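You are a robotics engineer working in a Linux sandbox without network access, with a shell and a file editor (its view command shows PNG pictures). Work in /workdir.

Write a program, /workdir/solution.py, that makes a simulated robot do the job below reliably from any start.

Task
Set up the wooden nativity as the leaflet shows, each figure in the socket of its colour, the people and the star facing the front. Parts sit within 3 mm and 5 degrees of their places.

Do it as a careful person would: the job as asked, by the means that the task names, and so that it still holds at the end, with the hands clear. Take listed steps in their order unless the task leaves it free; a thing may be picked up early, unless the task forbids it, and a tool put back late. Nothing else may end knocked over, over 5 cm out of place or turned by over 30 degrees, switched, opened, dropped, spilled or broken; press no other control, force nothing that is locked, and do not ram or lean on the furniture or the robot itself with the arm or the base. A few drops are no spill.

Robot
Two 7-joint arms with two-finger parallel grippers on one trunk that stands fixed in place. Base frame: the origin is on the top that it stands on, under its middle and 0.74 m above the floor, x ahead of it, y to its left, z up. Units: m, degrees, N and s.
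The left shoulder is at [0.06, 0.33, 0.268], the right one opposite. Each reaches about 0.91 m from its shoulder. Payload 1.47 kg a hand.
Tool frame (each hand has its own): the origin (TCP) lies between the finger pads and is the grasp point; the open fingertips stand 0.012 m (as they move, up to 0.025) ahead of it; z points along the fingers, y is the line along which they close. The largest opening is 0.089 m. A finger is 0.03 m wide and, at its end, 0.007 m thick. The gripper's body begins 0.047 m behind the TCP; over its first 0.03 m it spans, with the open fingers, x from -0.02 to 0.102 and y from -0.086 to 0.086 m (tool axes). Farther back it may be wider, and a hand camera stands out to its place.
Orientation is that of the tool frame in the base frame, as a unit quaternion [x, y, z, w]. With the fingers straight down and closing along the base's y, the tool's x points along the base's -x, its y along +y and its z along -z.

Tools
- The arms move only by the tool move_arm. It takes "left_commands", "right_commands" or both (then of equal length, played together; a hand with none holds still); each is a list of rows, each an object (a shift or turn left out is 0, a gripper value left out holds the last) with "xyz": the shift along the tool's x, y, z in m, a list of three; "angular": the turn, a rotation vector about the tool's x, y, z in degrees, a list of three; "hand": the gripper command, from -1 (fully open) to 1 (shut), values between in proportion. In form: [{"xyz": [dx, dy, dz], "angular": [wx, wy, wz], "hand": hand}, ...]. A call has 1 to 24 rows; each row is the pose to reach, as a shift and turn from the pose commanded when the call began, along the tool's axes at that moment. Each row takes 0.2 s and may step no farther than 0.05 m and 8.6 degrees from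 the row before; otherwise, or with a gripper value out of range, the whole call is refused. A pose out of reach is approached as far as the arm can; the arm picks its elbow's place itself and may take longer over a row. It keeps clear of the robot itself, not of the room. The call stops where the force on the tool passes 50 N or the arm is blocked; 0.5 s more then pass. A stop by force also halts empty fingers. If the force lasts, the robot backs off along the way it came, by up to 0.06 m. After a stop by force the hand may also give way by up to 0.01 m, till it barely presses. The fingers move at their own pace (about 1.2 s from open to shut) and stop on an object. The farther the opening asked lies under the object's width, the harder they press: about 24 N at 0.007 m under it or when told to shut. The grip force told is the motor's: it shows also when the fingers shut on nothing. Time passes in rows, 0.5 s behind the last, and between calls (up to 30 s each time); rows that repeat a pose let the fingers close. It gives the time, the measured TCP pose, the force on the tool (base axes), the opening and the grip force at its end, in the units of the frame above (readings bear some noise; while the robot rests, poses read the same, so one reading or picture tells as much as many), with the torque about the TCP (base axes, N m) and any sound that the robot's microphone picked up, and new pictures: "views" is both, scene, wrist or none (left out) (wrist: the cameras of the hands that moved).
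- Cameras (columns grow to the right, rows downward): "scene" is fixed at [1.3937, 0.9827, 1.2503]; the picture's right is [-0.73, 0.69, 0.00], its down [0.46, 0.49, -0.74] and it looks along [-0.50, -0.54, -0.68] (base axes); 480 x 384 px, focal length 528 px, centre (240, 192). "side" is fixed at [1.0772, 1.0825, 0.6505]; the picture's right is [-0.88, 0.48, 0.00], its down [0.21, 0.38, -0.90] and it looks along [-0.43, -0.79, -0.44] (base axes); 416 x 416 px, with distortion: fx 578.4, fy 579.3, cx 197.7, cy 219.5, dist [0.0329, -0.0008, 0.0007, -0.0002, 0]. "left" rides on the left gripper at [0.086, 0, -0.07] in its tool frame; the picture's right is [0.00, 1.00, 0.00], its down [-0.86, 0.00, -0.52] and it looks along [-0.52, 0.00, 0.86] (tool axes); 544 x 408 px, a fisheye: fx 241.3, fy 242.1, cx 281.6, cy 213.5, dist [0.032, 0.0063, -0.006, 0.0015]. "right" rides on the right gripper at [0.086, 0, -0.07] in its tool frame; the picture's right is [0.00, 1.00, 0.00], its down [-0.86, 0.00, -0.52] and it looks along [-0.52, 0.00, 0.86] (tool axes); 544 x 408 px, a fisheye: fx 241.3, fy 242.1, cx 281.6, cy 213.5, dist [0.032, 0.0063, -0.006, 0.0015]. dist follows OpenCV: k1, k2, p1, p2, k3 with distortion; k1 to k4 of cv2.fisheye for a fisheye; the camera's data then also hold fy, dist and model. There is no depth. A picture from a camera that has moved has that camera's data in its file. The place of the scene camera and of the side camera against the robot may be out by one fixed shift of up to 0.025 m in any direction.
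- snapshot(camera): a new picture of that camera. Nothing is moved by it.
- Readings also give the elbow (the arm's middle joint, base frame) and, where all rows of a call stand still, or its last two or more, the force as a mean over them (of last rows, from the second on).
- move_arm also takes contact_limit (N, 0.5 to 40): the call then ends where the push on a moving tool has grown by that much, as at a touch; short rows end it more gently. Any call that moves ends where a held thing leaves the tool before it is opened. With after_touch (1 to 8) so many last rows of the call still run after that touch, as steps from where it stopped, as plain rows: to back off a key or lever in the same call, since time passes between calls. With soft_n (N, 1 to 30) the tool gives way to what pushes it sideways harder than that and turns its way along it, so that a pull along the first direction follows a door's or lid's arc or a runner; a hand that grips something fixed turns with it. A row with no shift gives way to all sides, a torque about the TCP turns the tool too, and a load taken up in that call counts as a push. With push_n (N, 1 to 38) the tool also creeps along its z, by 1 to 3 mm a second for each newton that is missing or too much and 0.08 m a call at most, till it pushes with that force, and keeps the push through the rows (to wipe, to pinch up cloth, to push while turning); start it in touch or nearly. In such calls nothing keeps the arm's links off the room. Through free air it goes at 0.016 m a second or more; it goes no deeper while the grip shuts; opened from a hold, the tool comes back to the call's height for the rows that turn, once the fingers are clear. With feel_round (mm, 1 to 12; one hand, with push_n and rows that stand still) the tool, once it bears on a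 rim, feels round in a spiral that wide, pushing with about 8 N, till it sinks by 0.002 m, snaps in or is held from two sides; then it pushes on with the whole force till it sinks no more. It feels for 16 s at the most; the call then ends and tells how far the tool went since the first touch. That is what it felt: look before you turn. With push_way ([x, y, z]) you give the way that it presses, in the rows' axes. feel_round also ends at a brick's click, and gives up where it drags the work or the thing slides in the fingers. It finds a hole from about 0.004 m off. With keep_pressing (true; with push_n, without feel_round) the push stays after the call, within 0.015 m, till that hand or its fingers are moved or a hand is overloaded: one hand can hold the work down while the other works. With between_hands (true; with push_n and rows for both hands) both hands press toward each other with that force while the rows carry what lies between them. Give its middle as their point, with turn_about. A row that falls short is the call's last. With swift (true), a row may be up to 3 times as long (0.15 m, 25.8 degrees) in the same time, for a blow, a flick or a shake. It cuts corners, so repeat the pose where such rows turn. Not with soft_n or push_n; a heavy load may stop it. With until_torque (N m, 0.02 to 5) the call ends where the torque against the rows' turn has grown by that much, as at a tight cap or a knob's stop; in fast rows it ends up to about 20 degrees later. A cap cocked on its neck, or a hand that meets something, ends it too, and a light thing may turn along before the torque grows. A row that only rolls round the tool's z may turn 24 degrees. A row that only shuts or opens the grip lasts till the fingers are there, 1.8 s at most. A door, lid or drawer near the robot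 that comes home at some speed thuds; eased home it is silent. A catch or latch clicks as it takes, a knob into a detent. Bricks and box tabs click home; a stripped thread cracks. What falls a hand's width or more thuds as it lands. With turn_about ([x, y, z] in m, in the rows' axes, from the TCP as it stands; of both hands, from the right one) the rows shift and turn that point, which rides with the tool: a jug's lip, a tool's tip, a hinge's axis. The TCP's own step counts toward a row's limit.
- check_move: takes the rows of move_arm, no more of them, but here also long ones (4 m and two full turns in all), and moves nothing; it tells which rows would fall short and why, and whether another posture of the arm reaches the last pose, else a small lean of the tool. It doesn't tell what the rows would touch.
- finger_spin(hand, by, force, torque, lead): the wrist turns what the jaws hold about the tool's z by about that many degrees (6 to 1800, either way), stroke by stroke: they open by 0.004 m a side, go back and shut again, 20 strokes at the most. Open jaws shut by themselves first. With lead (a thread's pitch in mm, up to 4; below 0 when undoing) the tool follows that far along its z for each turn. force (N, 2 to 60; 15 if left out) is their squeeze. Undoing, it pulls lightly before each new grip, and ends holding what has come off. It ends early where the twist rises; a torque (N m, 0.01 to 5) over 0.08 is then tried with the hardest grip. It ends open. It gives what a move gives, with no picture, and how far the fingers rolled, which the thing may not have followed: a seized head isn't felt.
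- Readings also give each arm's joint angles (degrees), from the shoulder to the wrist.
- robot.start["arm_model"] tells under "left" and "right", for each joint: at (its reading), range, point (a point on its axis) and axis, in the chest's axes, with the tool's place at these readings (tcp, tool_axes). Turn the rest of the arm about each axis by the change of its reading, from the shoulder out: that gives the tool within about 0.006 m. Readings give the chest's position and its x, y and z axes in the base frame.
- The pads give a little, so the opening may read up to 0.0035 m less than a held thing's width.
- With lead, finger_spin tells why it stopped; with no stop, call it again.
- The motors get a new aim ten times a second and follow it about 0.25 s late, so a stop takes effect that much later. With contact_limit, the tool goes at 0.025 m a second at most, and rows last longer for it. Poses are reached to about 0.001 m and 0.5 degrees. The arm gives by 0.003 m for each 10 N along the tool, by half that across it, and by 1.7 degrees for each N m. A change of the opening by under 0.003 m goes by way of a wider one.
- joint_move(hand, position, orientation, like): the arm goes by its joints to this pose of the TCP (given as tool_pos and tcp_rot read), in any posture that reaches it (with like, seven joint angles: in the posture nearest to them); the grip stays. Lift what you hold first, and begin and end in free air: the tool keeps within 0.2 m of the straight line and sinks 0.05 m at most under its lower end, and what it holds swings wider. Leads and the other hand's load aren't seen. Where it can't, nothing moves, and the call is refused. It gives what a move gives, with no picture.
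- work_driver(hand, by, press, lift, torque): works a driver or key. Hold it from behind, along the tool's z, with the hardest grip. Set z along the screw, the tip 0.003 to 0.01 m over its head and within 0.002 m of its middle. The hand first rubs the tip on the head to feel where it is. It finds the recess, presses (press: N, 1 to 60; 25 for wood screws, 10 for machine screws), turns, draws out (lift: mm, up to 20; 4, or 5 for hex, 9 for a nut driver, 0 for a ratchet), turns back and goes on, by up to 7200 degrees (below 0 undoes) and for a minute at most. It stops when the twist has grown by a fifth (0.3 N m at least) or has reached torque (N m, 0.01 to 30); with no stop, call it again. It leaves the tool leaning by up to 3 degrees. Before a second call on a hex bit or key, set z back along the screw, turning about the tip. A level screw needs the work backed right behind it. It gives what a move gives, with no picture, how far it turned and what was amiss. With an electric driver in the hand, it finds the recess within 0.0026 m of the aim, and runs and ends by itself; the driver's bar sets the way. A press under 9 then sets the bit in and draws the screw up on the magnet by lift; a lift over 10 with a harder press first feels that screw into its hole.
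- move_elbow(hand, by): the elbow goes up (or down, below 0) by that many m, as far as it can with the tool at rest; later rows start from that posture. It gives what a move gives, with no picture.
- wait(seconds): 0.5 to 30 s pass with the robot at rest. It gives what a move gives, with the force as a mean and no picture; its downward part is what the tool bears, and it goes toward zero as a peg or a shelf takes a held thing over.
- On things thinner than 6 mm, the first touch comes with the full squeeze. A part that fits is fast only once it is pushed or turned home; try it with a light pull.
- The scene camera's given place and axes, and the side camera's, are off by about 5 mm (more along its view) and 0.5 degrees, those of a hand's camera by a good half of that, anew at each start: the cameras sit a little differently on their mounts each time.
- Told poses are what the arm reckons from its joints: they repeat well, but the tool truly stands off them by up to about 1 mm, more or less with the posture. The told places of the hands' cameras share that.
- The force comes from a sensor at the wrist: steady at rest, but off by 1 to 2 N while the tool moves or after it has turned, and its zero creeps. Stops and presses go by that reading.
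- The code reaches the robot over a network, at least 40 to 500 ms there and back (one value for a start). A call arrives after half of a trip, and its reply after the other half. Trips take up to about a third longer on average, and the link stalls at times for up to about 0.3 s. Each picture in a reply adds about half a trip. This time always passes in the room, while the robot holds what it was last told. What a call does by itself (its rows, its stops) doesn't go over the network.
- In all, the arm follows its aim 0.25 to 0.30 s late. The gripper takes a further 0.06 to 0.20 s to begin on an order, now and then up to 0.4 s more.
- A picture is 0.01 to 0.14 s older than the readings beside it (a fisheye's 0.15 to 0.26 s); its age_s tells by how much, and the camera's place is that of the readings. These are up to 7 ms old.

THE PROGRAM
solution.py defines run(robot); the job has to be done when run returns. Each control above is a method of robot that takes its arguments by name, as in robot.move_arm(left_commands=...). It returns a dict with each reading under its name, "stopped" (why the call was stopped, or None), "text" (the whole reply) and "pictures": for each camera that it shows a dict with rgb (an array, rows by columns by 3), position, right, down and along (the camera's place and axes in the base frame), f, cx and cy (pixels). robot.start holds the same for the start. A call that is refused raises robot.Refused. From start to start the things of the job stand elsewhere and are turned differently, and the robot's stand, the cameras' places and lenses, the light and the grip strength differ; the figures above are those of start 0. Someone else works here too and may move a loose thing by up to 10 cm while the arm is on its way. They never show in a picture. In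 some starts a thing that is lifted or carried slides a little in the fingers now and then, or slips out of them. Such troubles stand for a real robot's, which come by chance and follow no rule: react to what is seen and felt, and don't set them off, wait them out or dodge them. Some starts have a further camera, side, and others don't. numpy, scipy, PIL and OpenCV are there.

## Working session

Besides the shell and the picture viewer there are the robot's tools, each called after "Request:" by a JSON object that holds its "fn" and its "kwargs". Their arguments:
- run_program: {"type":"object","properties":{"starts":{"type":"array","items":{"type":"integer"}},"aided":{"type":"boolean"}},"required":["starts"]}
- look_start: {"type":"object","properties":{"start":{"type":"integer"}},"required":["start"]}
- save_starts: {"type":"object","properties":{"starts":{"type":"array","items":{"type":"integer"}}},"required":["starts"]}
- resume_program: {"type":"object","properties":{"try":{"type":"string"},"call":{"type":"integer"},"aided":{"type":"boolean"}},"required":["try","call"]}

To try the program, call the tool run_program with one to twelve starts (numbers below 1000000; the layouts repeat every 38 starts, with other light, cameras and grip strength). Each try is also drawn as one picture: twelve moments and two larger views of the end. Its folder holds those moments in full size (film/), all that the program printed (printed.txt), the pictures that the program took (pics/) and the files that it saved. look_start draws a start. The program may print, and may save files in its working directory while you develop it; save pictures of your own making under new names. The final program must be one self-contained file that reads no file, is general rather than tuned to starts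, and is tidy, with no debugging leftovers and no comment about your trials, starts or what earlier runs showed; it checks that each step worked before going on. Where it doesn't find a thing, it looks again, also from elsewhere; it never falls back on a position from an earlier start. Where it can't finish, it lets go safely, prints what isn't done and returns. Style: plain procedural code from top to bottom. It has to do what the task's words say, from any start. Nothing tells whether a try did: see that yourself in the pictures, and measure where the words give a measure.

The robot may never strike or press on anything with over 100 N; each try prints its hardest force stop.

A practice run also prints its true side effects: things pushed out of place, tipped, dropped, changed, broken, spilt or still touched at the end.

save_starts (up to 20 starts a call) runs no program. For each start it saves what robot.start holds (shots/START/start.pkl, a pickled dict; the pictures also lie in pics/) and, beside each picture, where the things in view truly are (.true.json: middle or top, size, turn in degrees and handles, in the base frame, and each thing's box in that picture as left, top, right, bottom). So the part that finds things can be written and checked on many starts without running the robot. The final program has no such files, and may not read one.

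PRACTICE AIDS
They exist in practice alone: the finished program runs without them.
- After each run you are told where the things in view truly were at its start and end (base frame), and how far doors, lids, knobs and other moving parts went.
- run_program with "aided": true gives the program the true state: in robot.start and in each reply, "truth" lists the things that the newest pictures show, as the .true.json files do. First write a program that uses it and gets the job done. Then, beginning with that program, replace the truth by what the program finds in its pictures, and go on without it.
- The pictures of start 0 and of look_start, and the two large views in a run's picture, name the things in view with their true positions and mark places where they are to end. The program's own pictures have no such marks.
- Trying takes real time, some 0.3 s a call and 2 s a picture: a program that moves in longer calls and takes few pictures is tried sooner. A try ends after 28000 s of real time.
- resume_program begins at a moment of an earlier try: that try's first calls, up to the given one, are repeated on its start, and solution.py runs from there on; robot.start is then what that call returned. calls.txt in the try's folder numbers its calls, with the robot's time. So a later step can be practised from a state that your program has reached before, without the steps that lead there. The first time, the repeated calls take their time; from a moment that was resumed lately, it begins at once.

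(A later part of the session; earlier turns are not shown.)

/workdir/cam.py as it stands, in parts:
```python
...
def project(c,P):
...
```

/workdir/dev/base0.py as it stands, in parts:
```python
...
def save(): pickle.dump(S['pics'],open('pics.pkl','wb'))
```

View /workdir/pics/a.png

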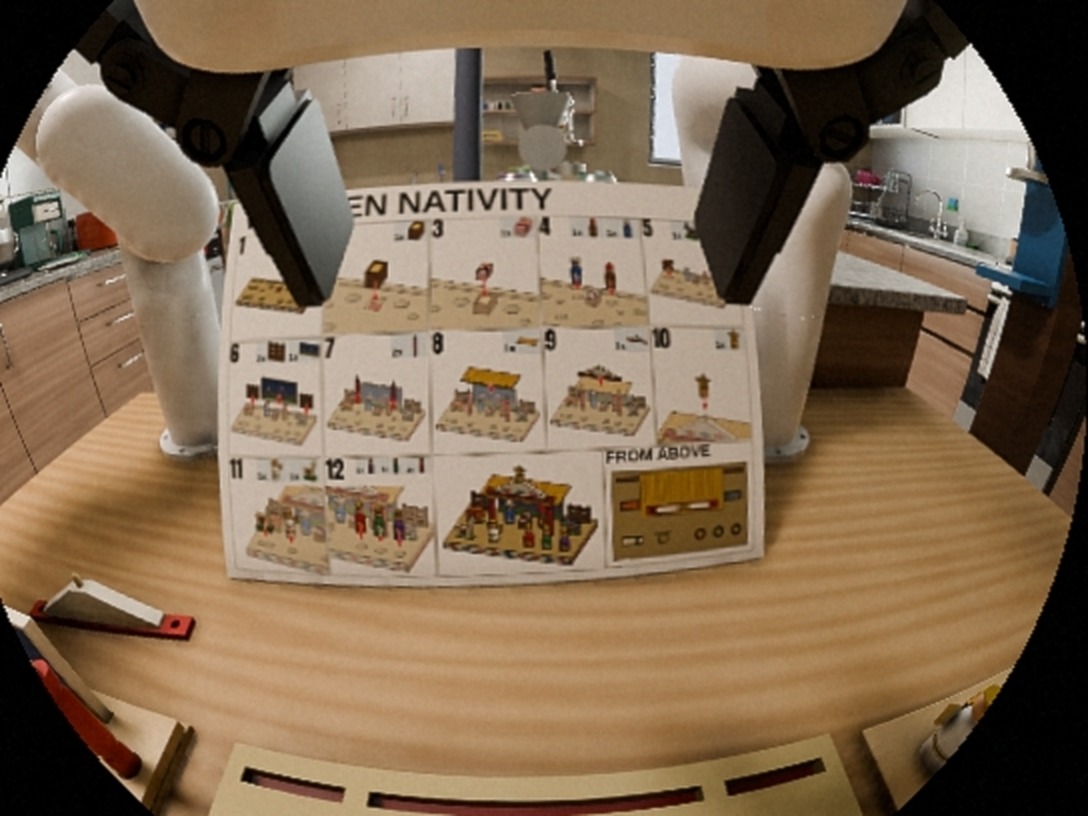

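View /workdir/pics/leaf0.png

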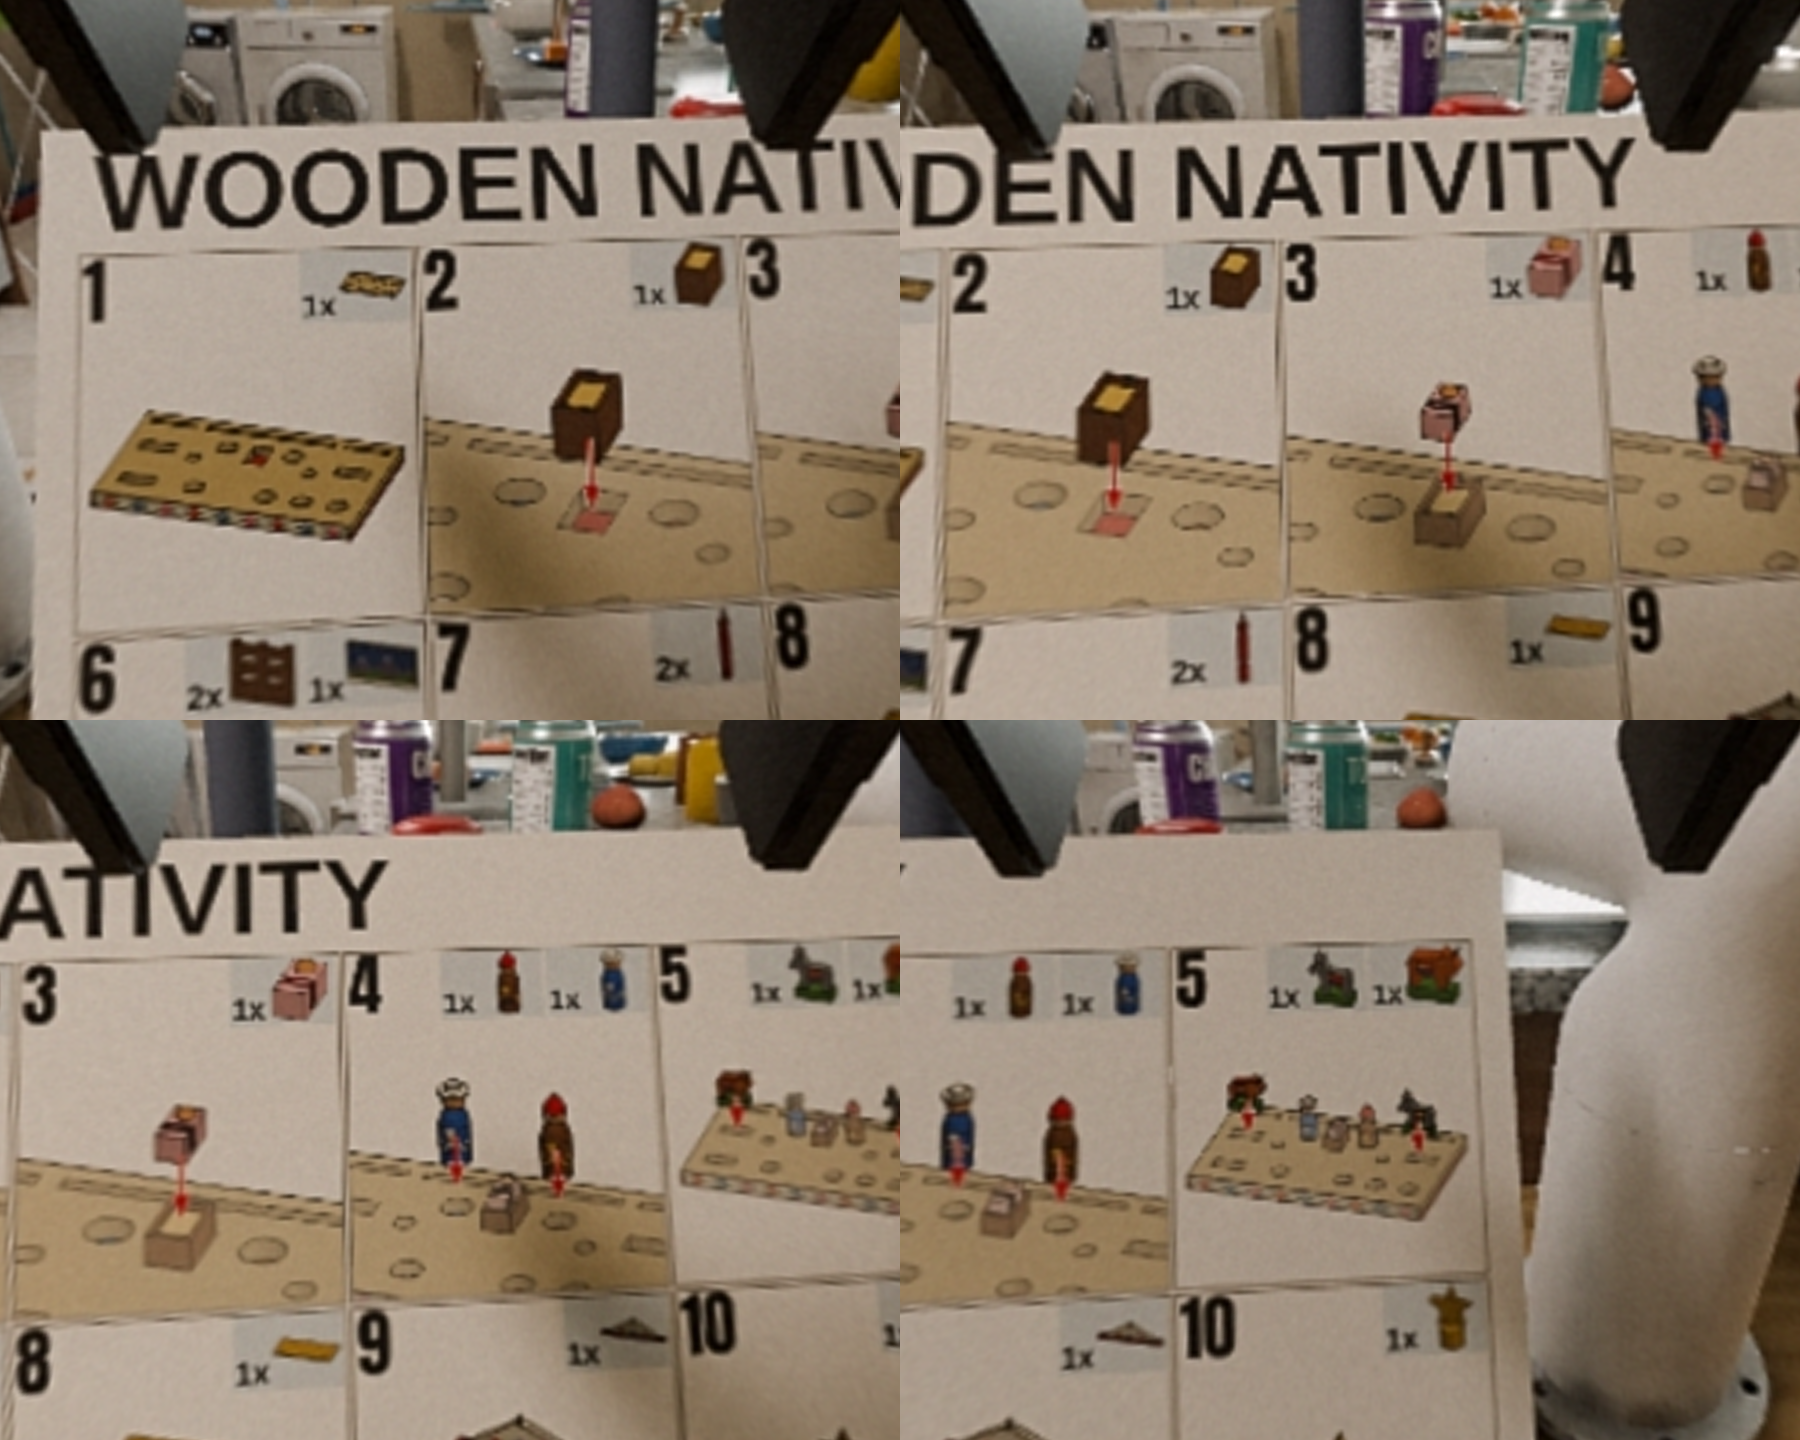

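View /workdir/pics/leaf1.png

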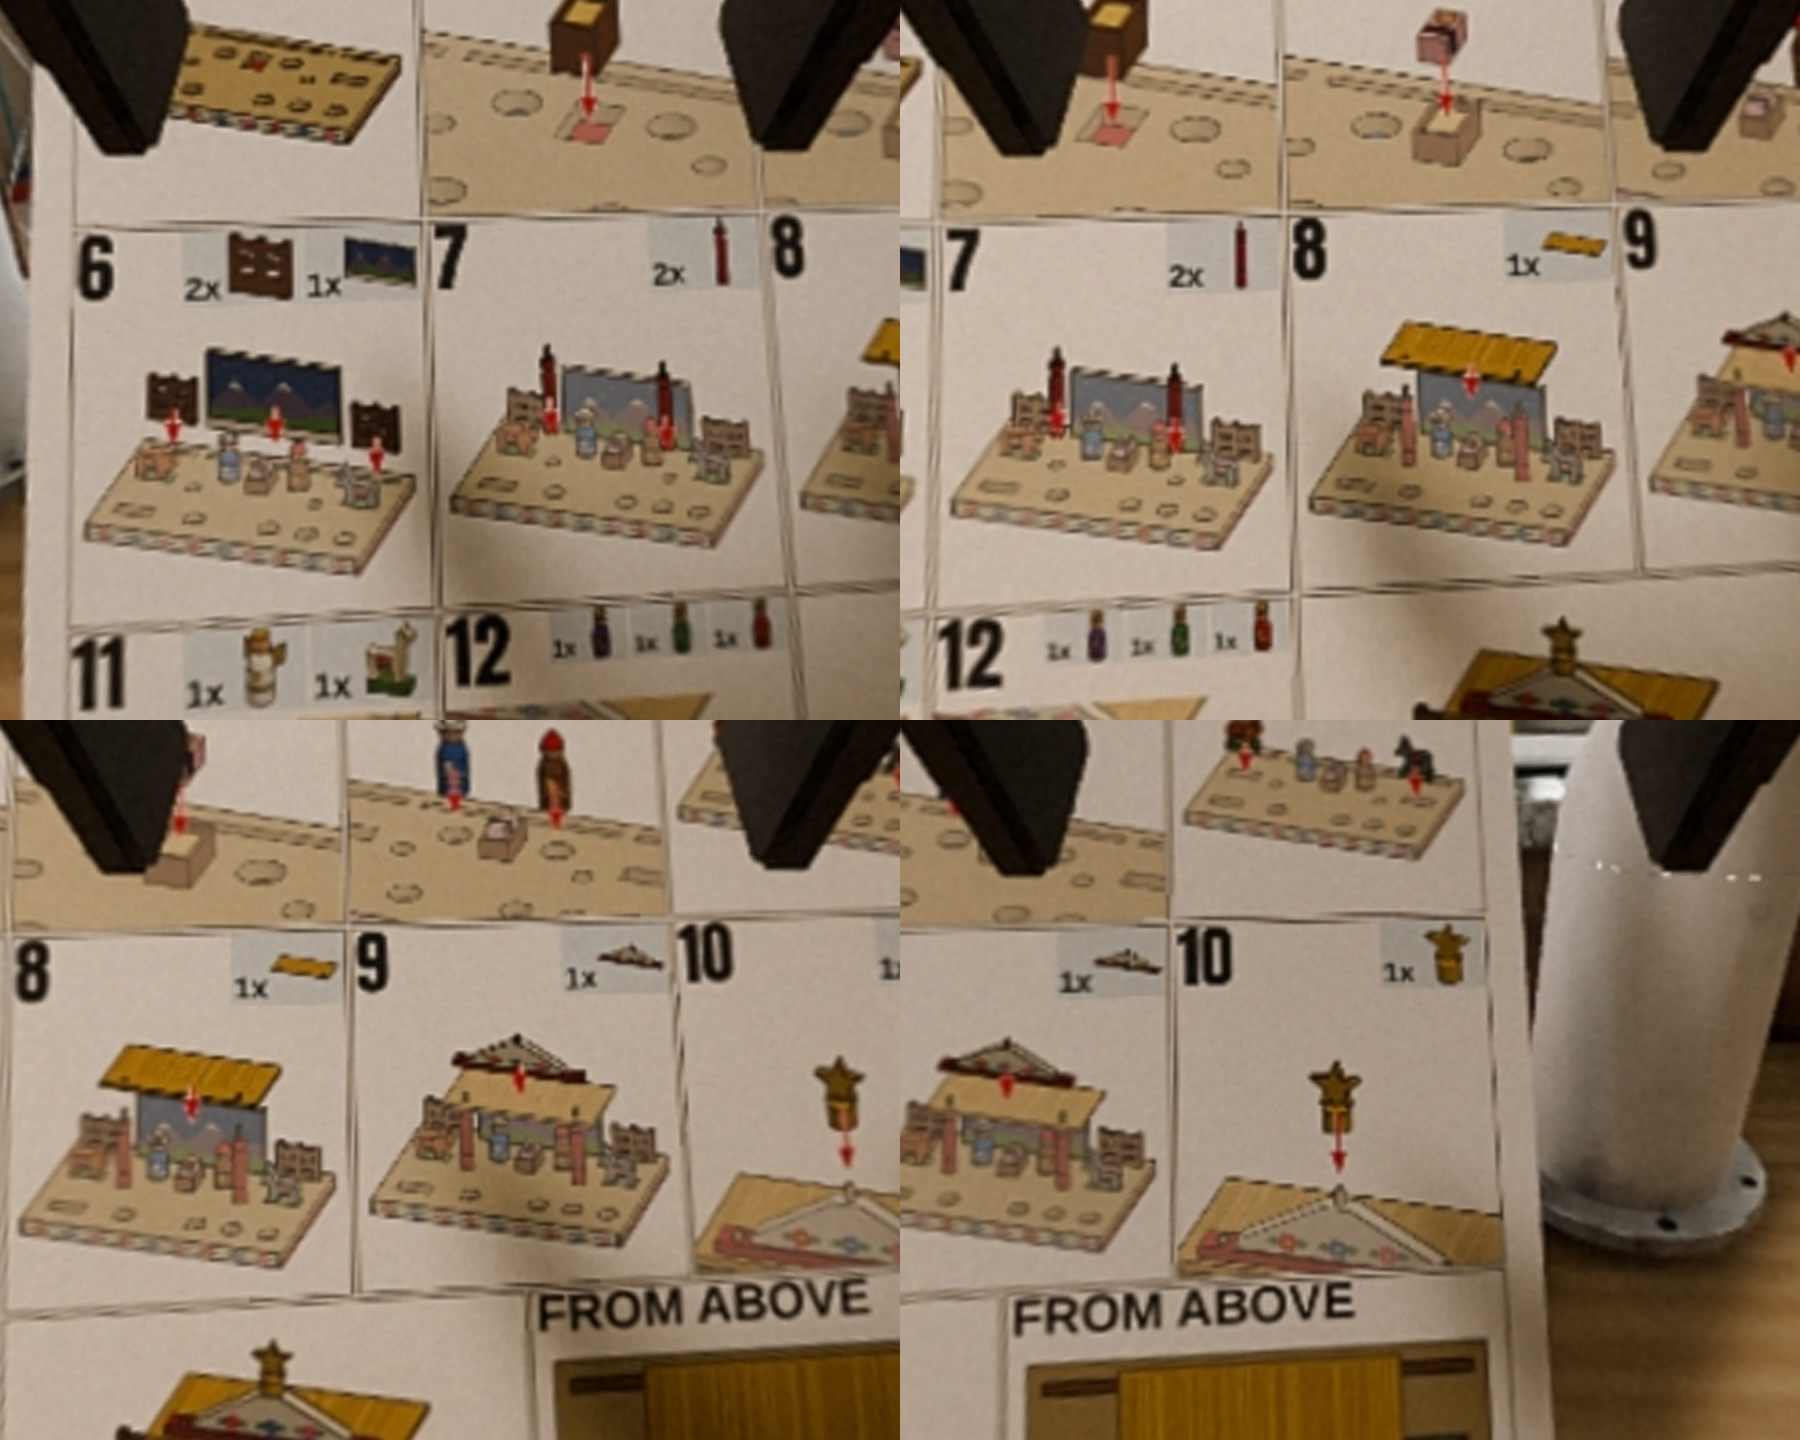

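View /workdir/pics/leaf2.png

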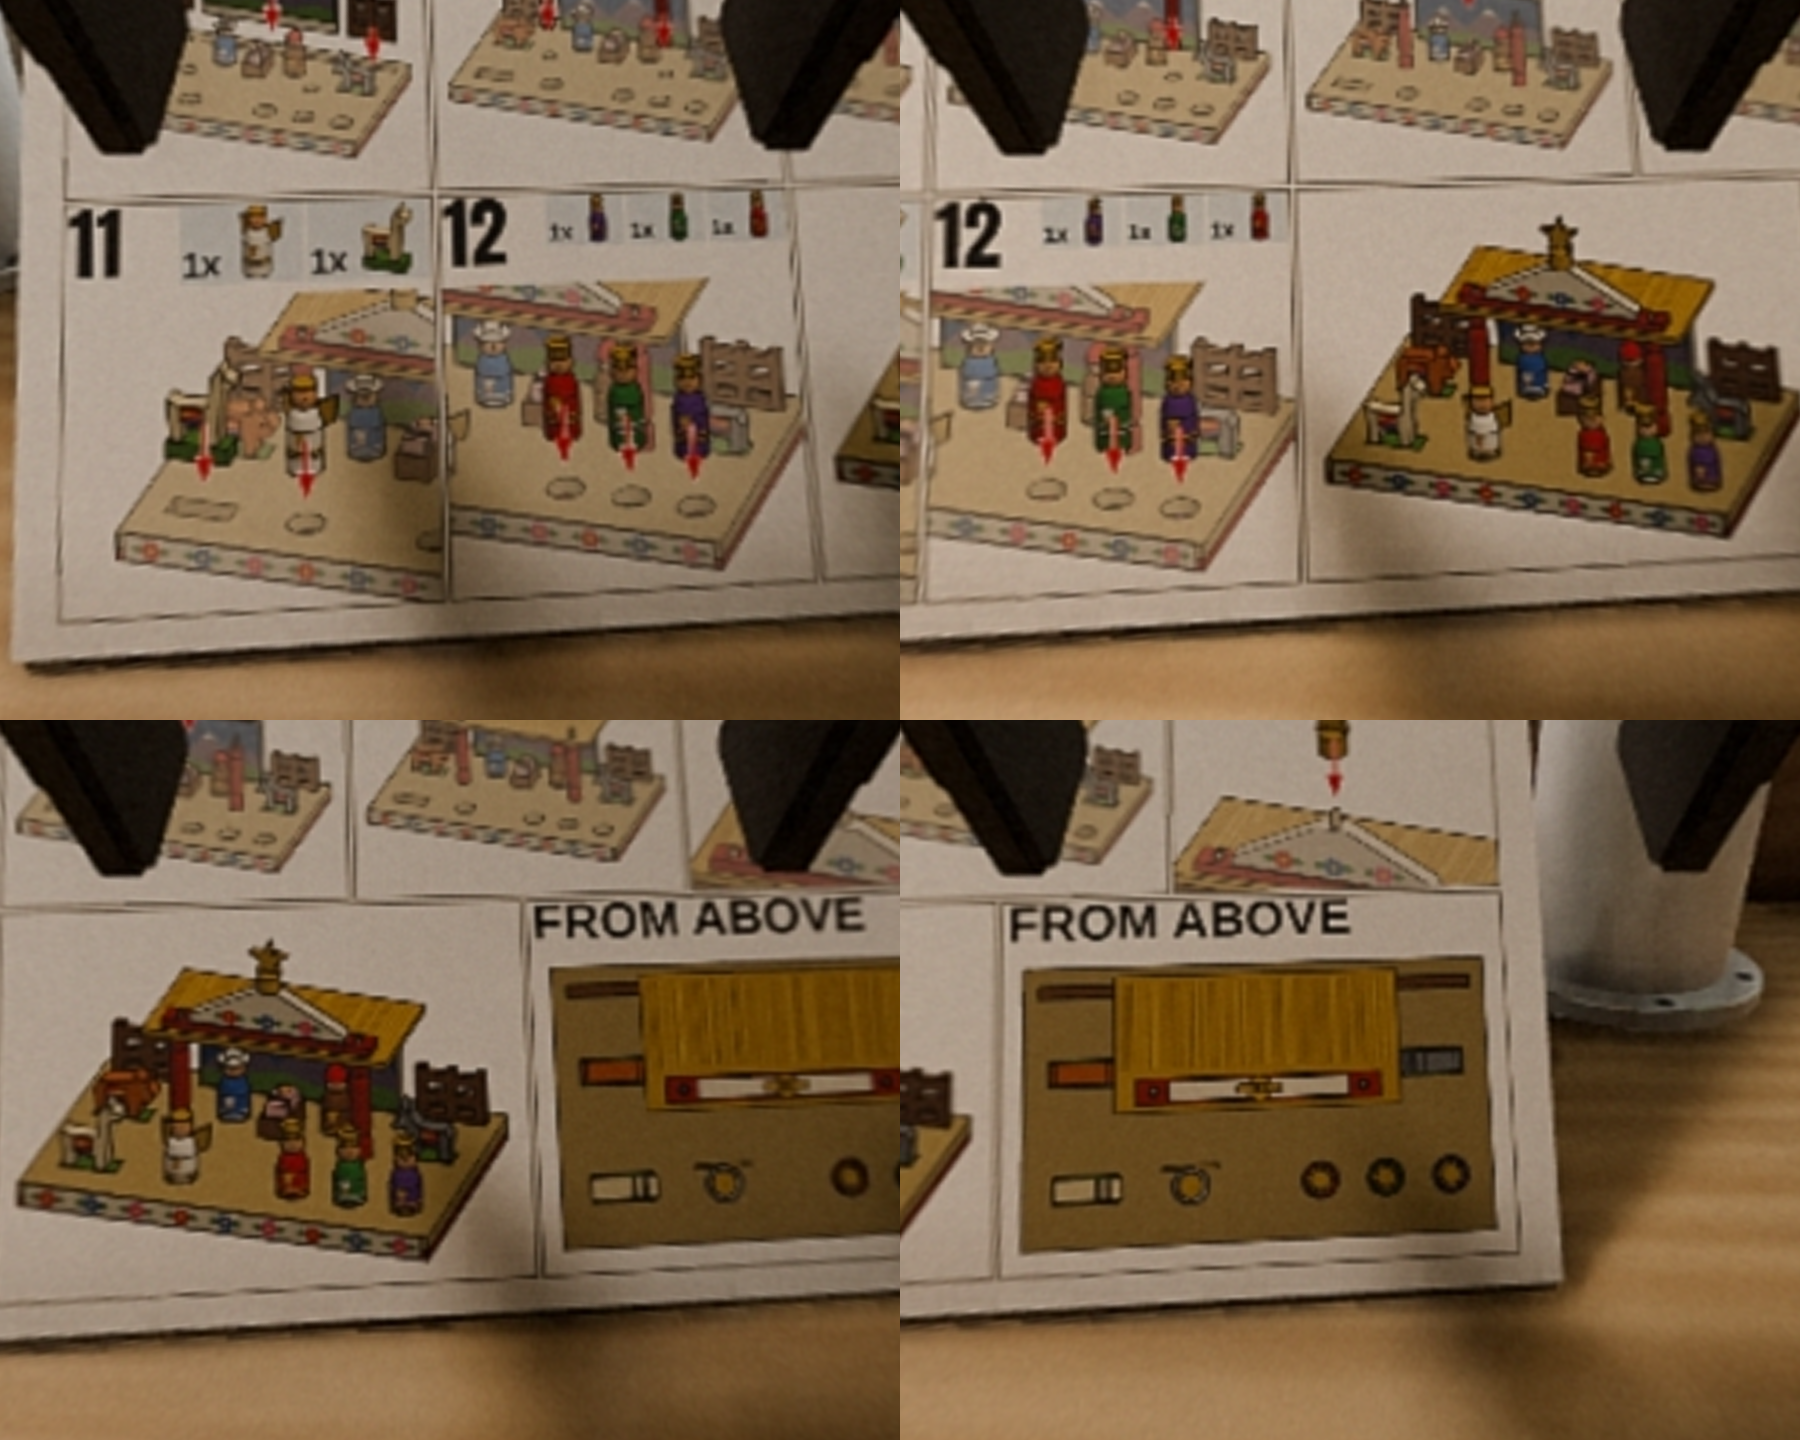

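```bash
cd /workdir
python3 - <<'E'
from cam import *
import pickle
from PIL import Image
P=pickle.load(open('runs/003_start0/pics.pkl','rb'))
def sheet(idx,name,s=1.8):
    ims=[np.array(Image.fromarray(np.rot90(P[i][1]['rgb'],2)).resize((int(544*s),int(408*s)),Image.LANCZOS)) for i in idx]
    Image.fromarray(np.vstack([np.hstack(ims[:2]),np.hstack(ims[2:])])).save(name)
sheet([13,14,18,19],'pics/a.png')
sheet([20,21,23,25],'pics/b.png')
print([t['name'] for t in P[20][2]['truth']])
E
```

```text
['nativity plinth', 'painted back wall', 'little fence', 'stable post', 'little fence', 'stable post', 'straw roof', 'flowered gable', 'gilt star', 'mother figure', 'father figure', 'angel figure', 'red king figure', 'green king figure', 'purple king figure', 'llama figure']
```

View /workdir/pics/a.png

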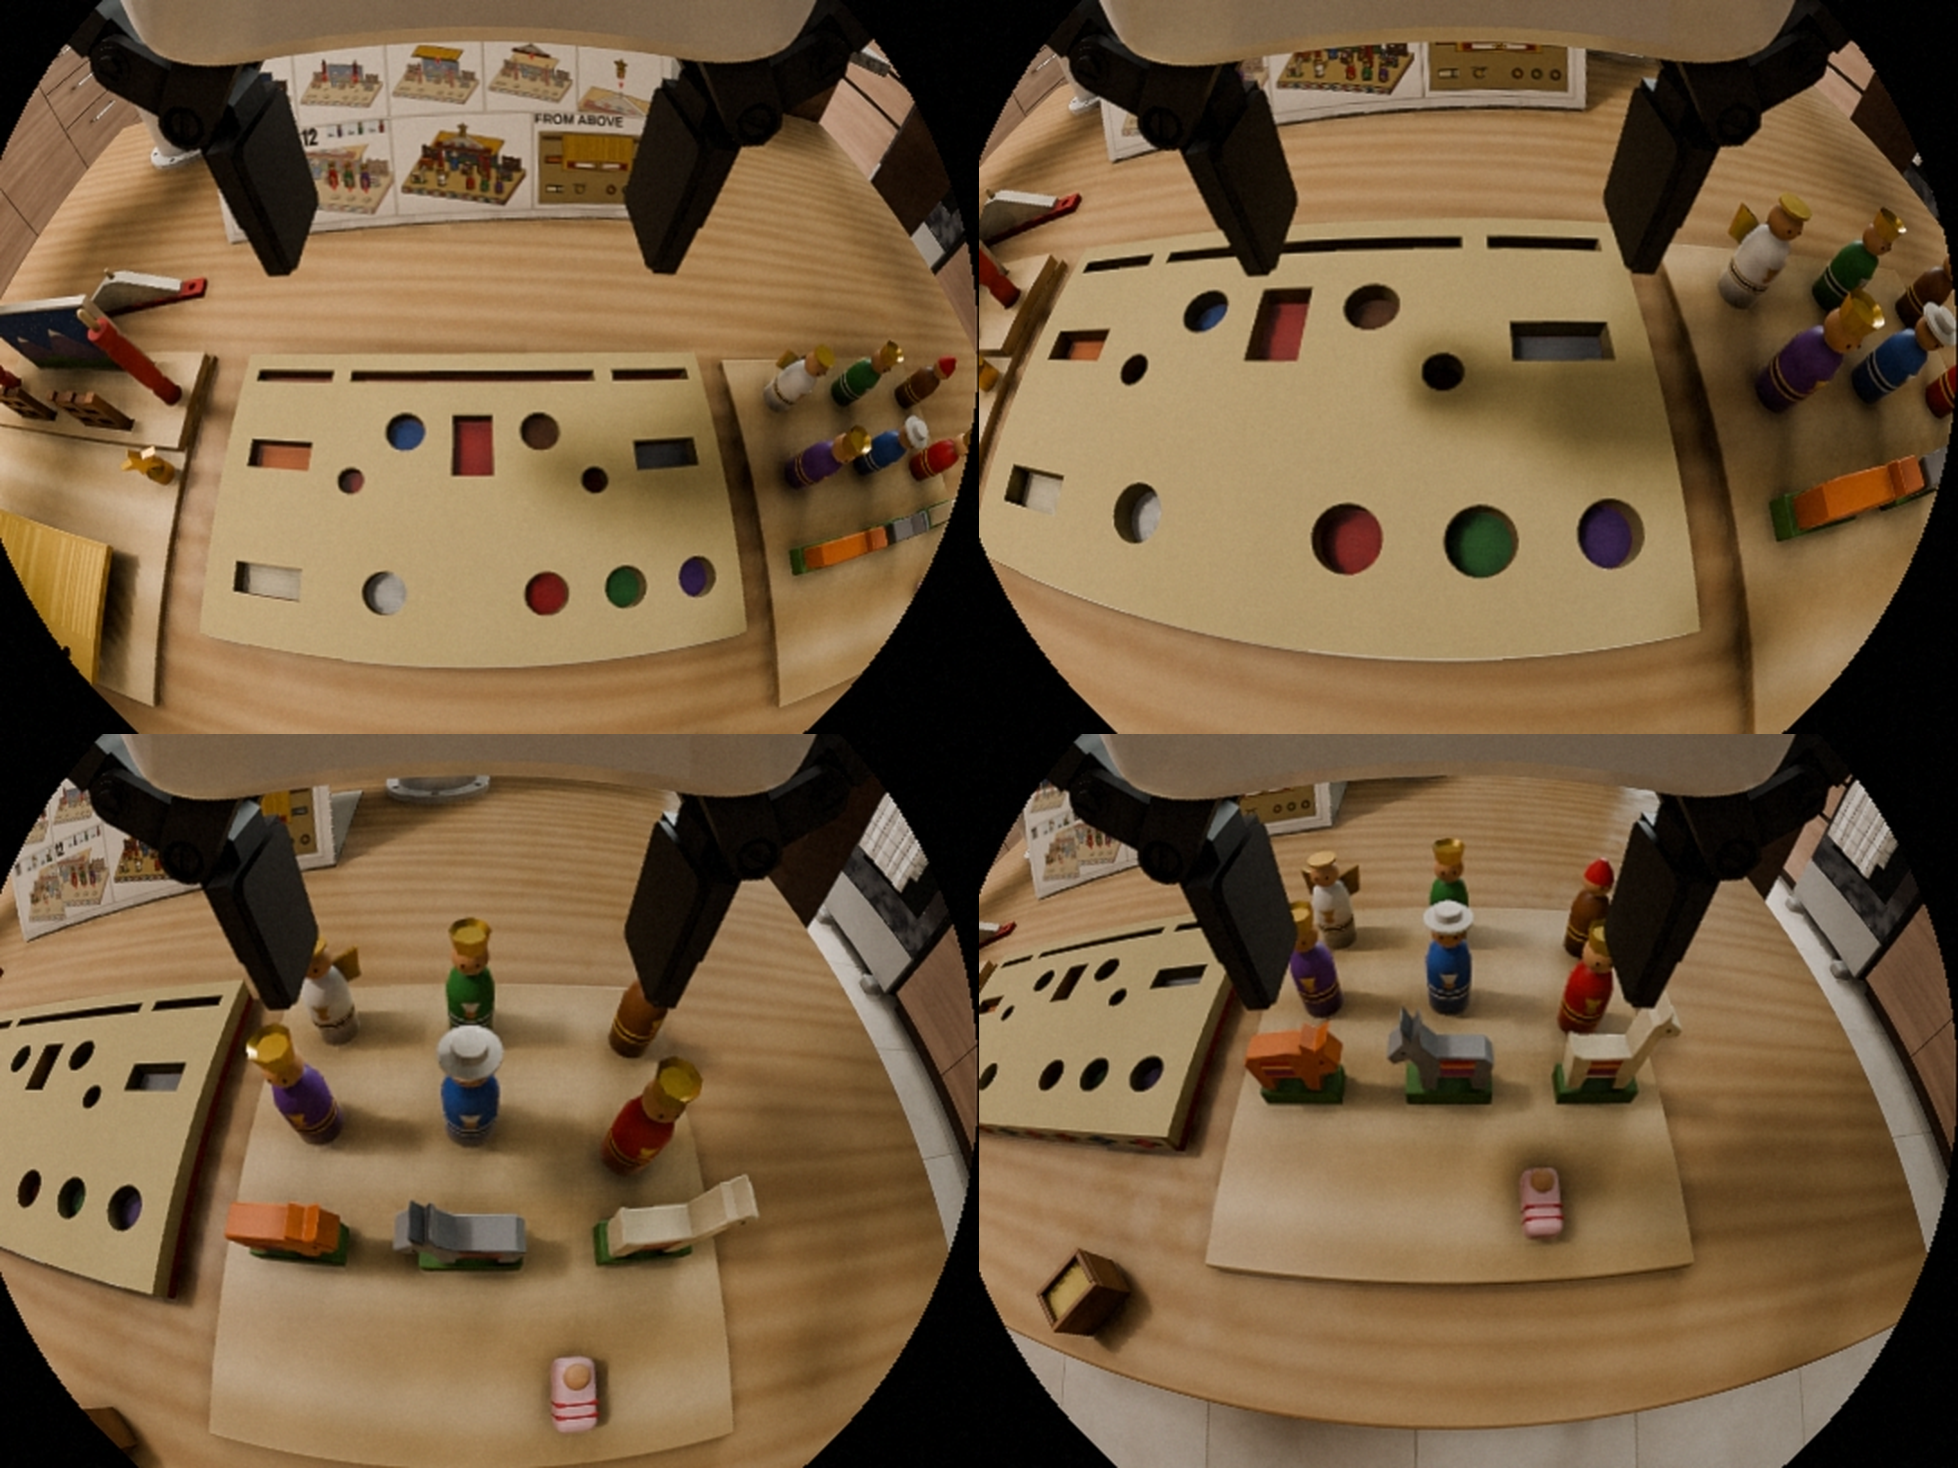

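View /workdir/pics/b.png

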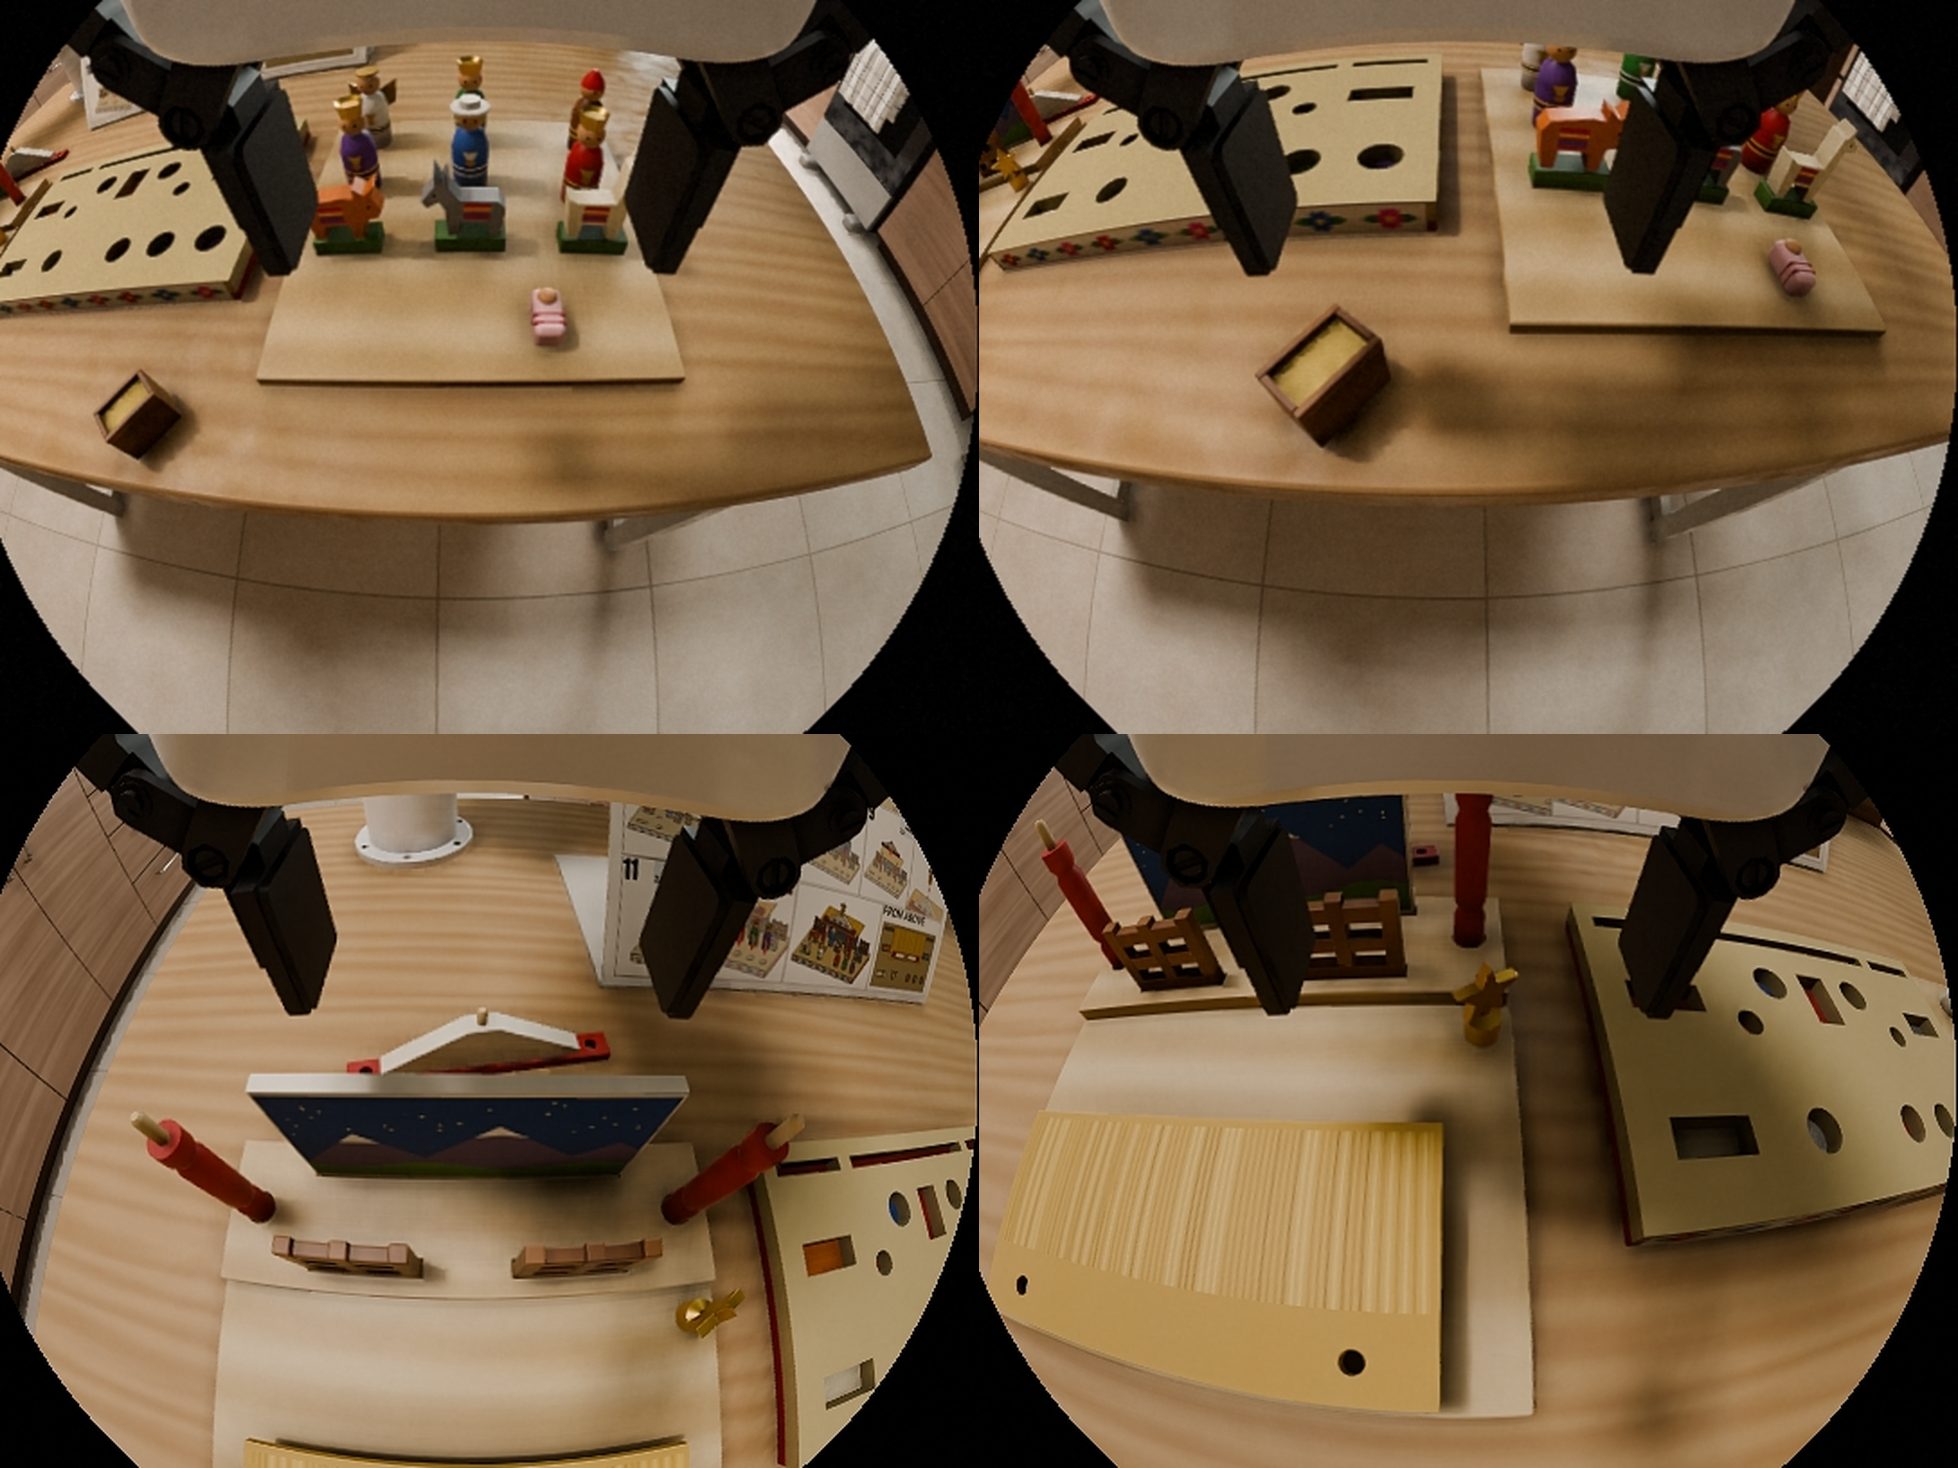

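```bash
cd /workdir; cat > dev/plinth_ba.py <<'E'
import sys;sys.path.insert(0,'/workdir')
from cam import *
import pickle
from scipy.spatial.transform import Rotation as Rot
from scipy.optimize import least_squares
from scipy.ndimage import map_coordinates,gaussian_filter
from PIL import Image
P=pickle.load(open('runs/003_start0/pics.pkl','rb'))
c=P[13][1]
W=lambda x,y,z=20:np.stack([.513-y/1e3,.065+x/1e3,0*x+z/1e3],-1)
X,Y=np.meshgrid(np.arange(-175,175,.25),np.arange(110,-110,-.25))
uv=project(c,W(X,Y)).astype('f4');im=cv2.remap(c['rgb'],uv[...,0],uv[...,1],cv2.INTER_CUBIC)
Image.fromarray(im).save('pics/a.png')
E
python3 dev/plinth_ba.py
```

```text
(no output)
```

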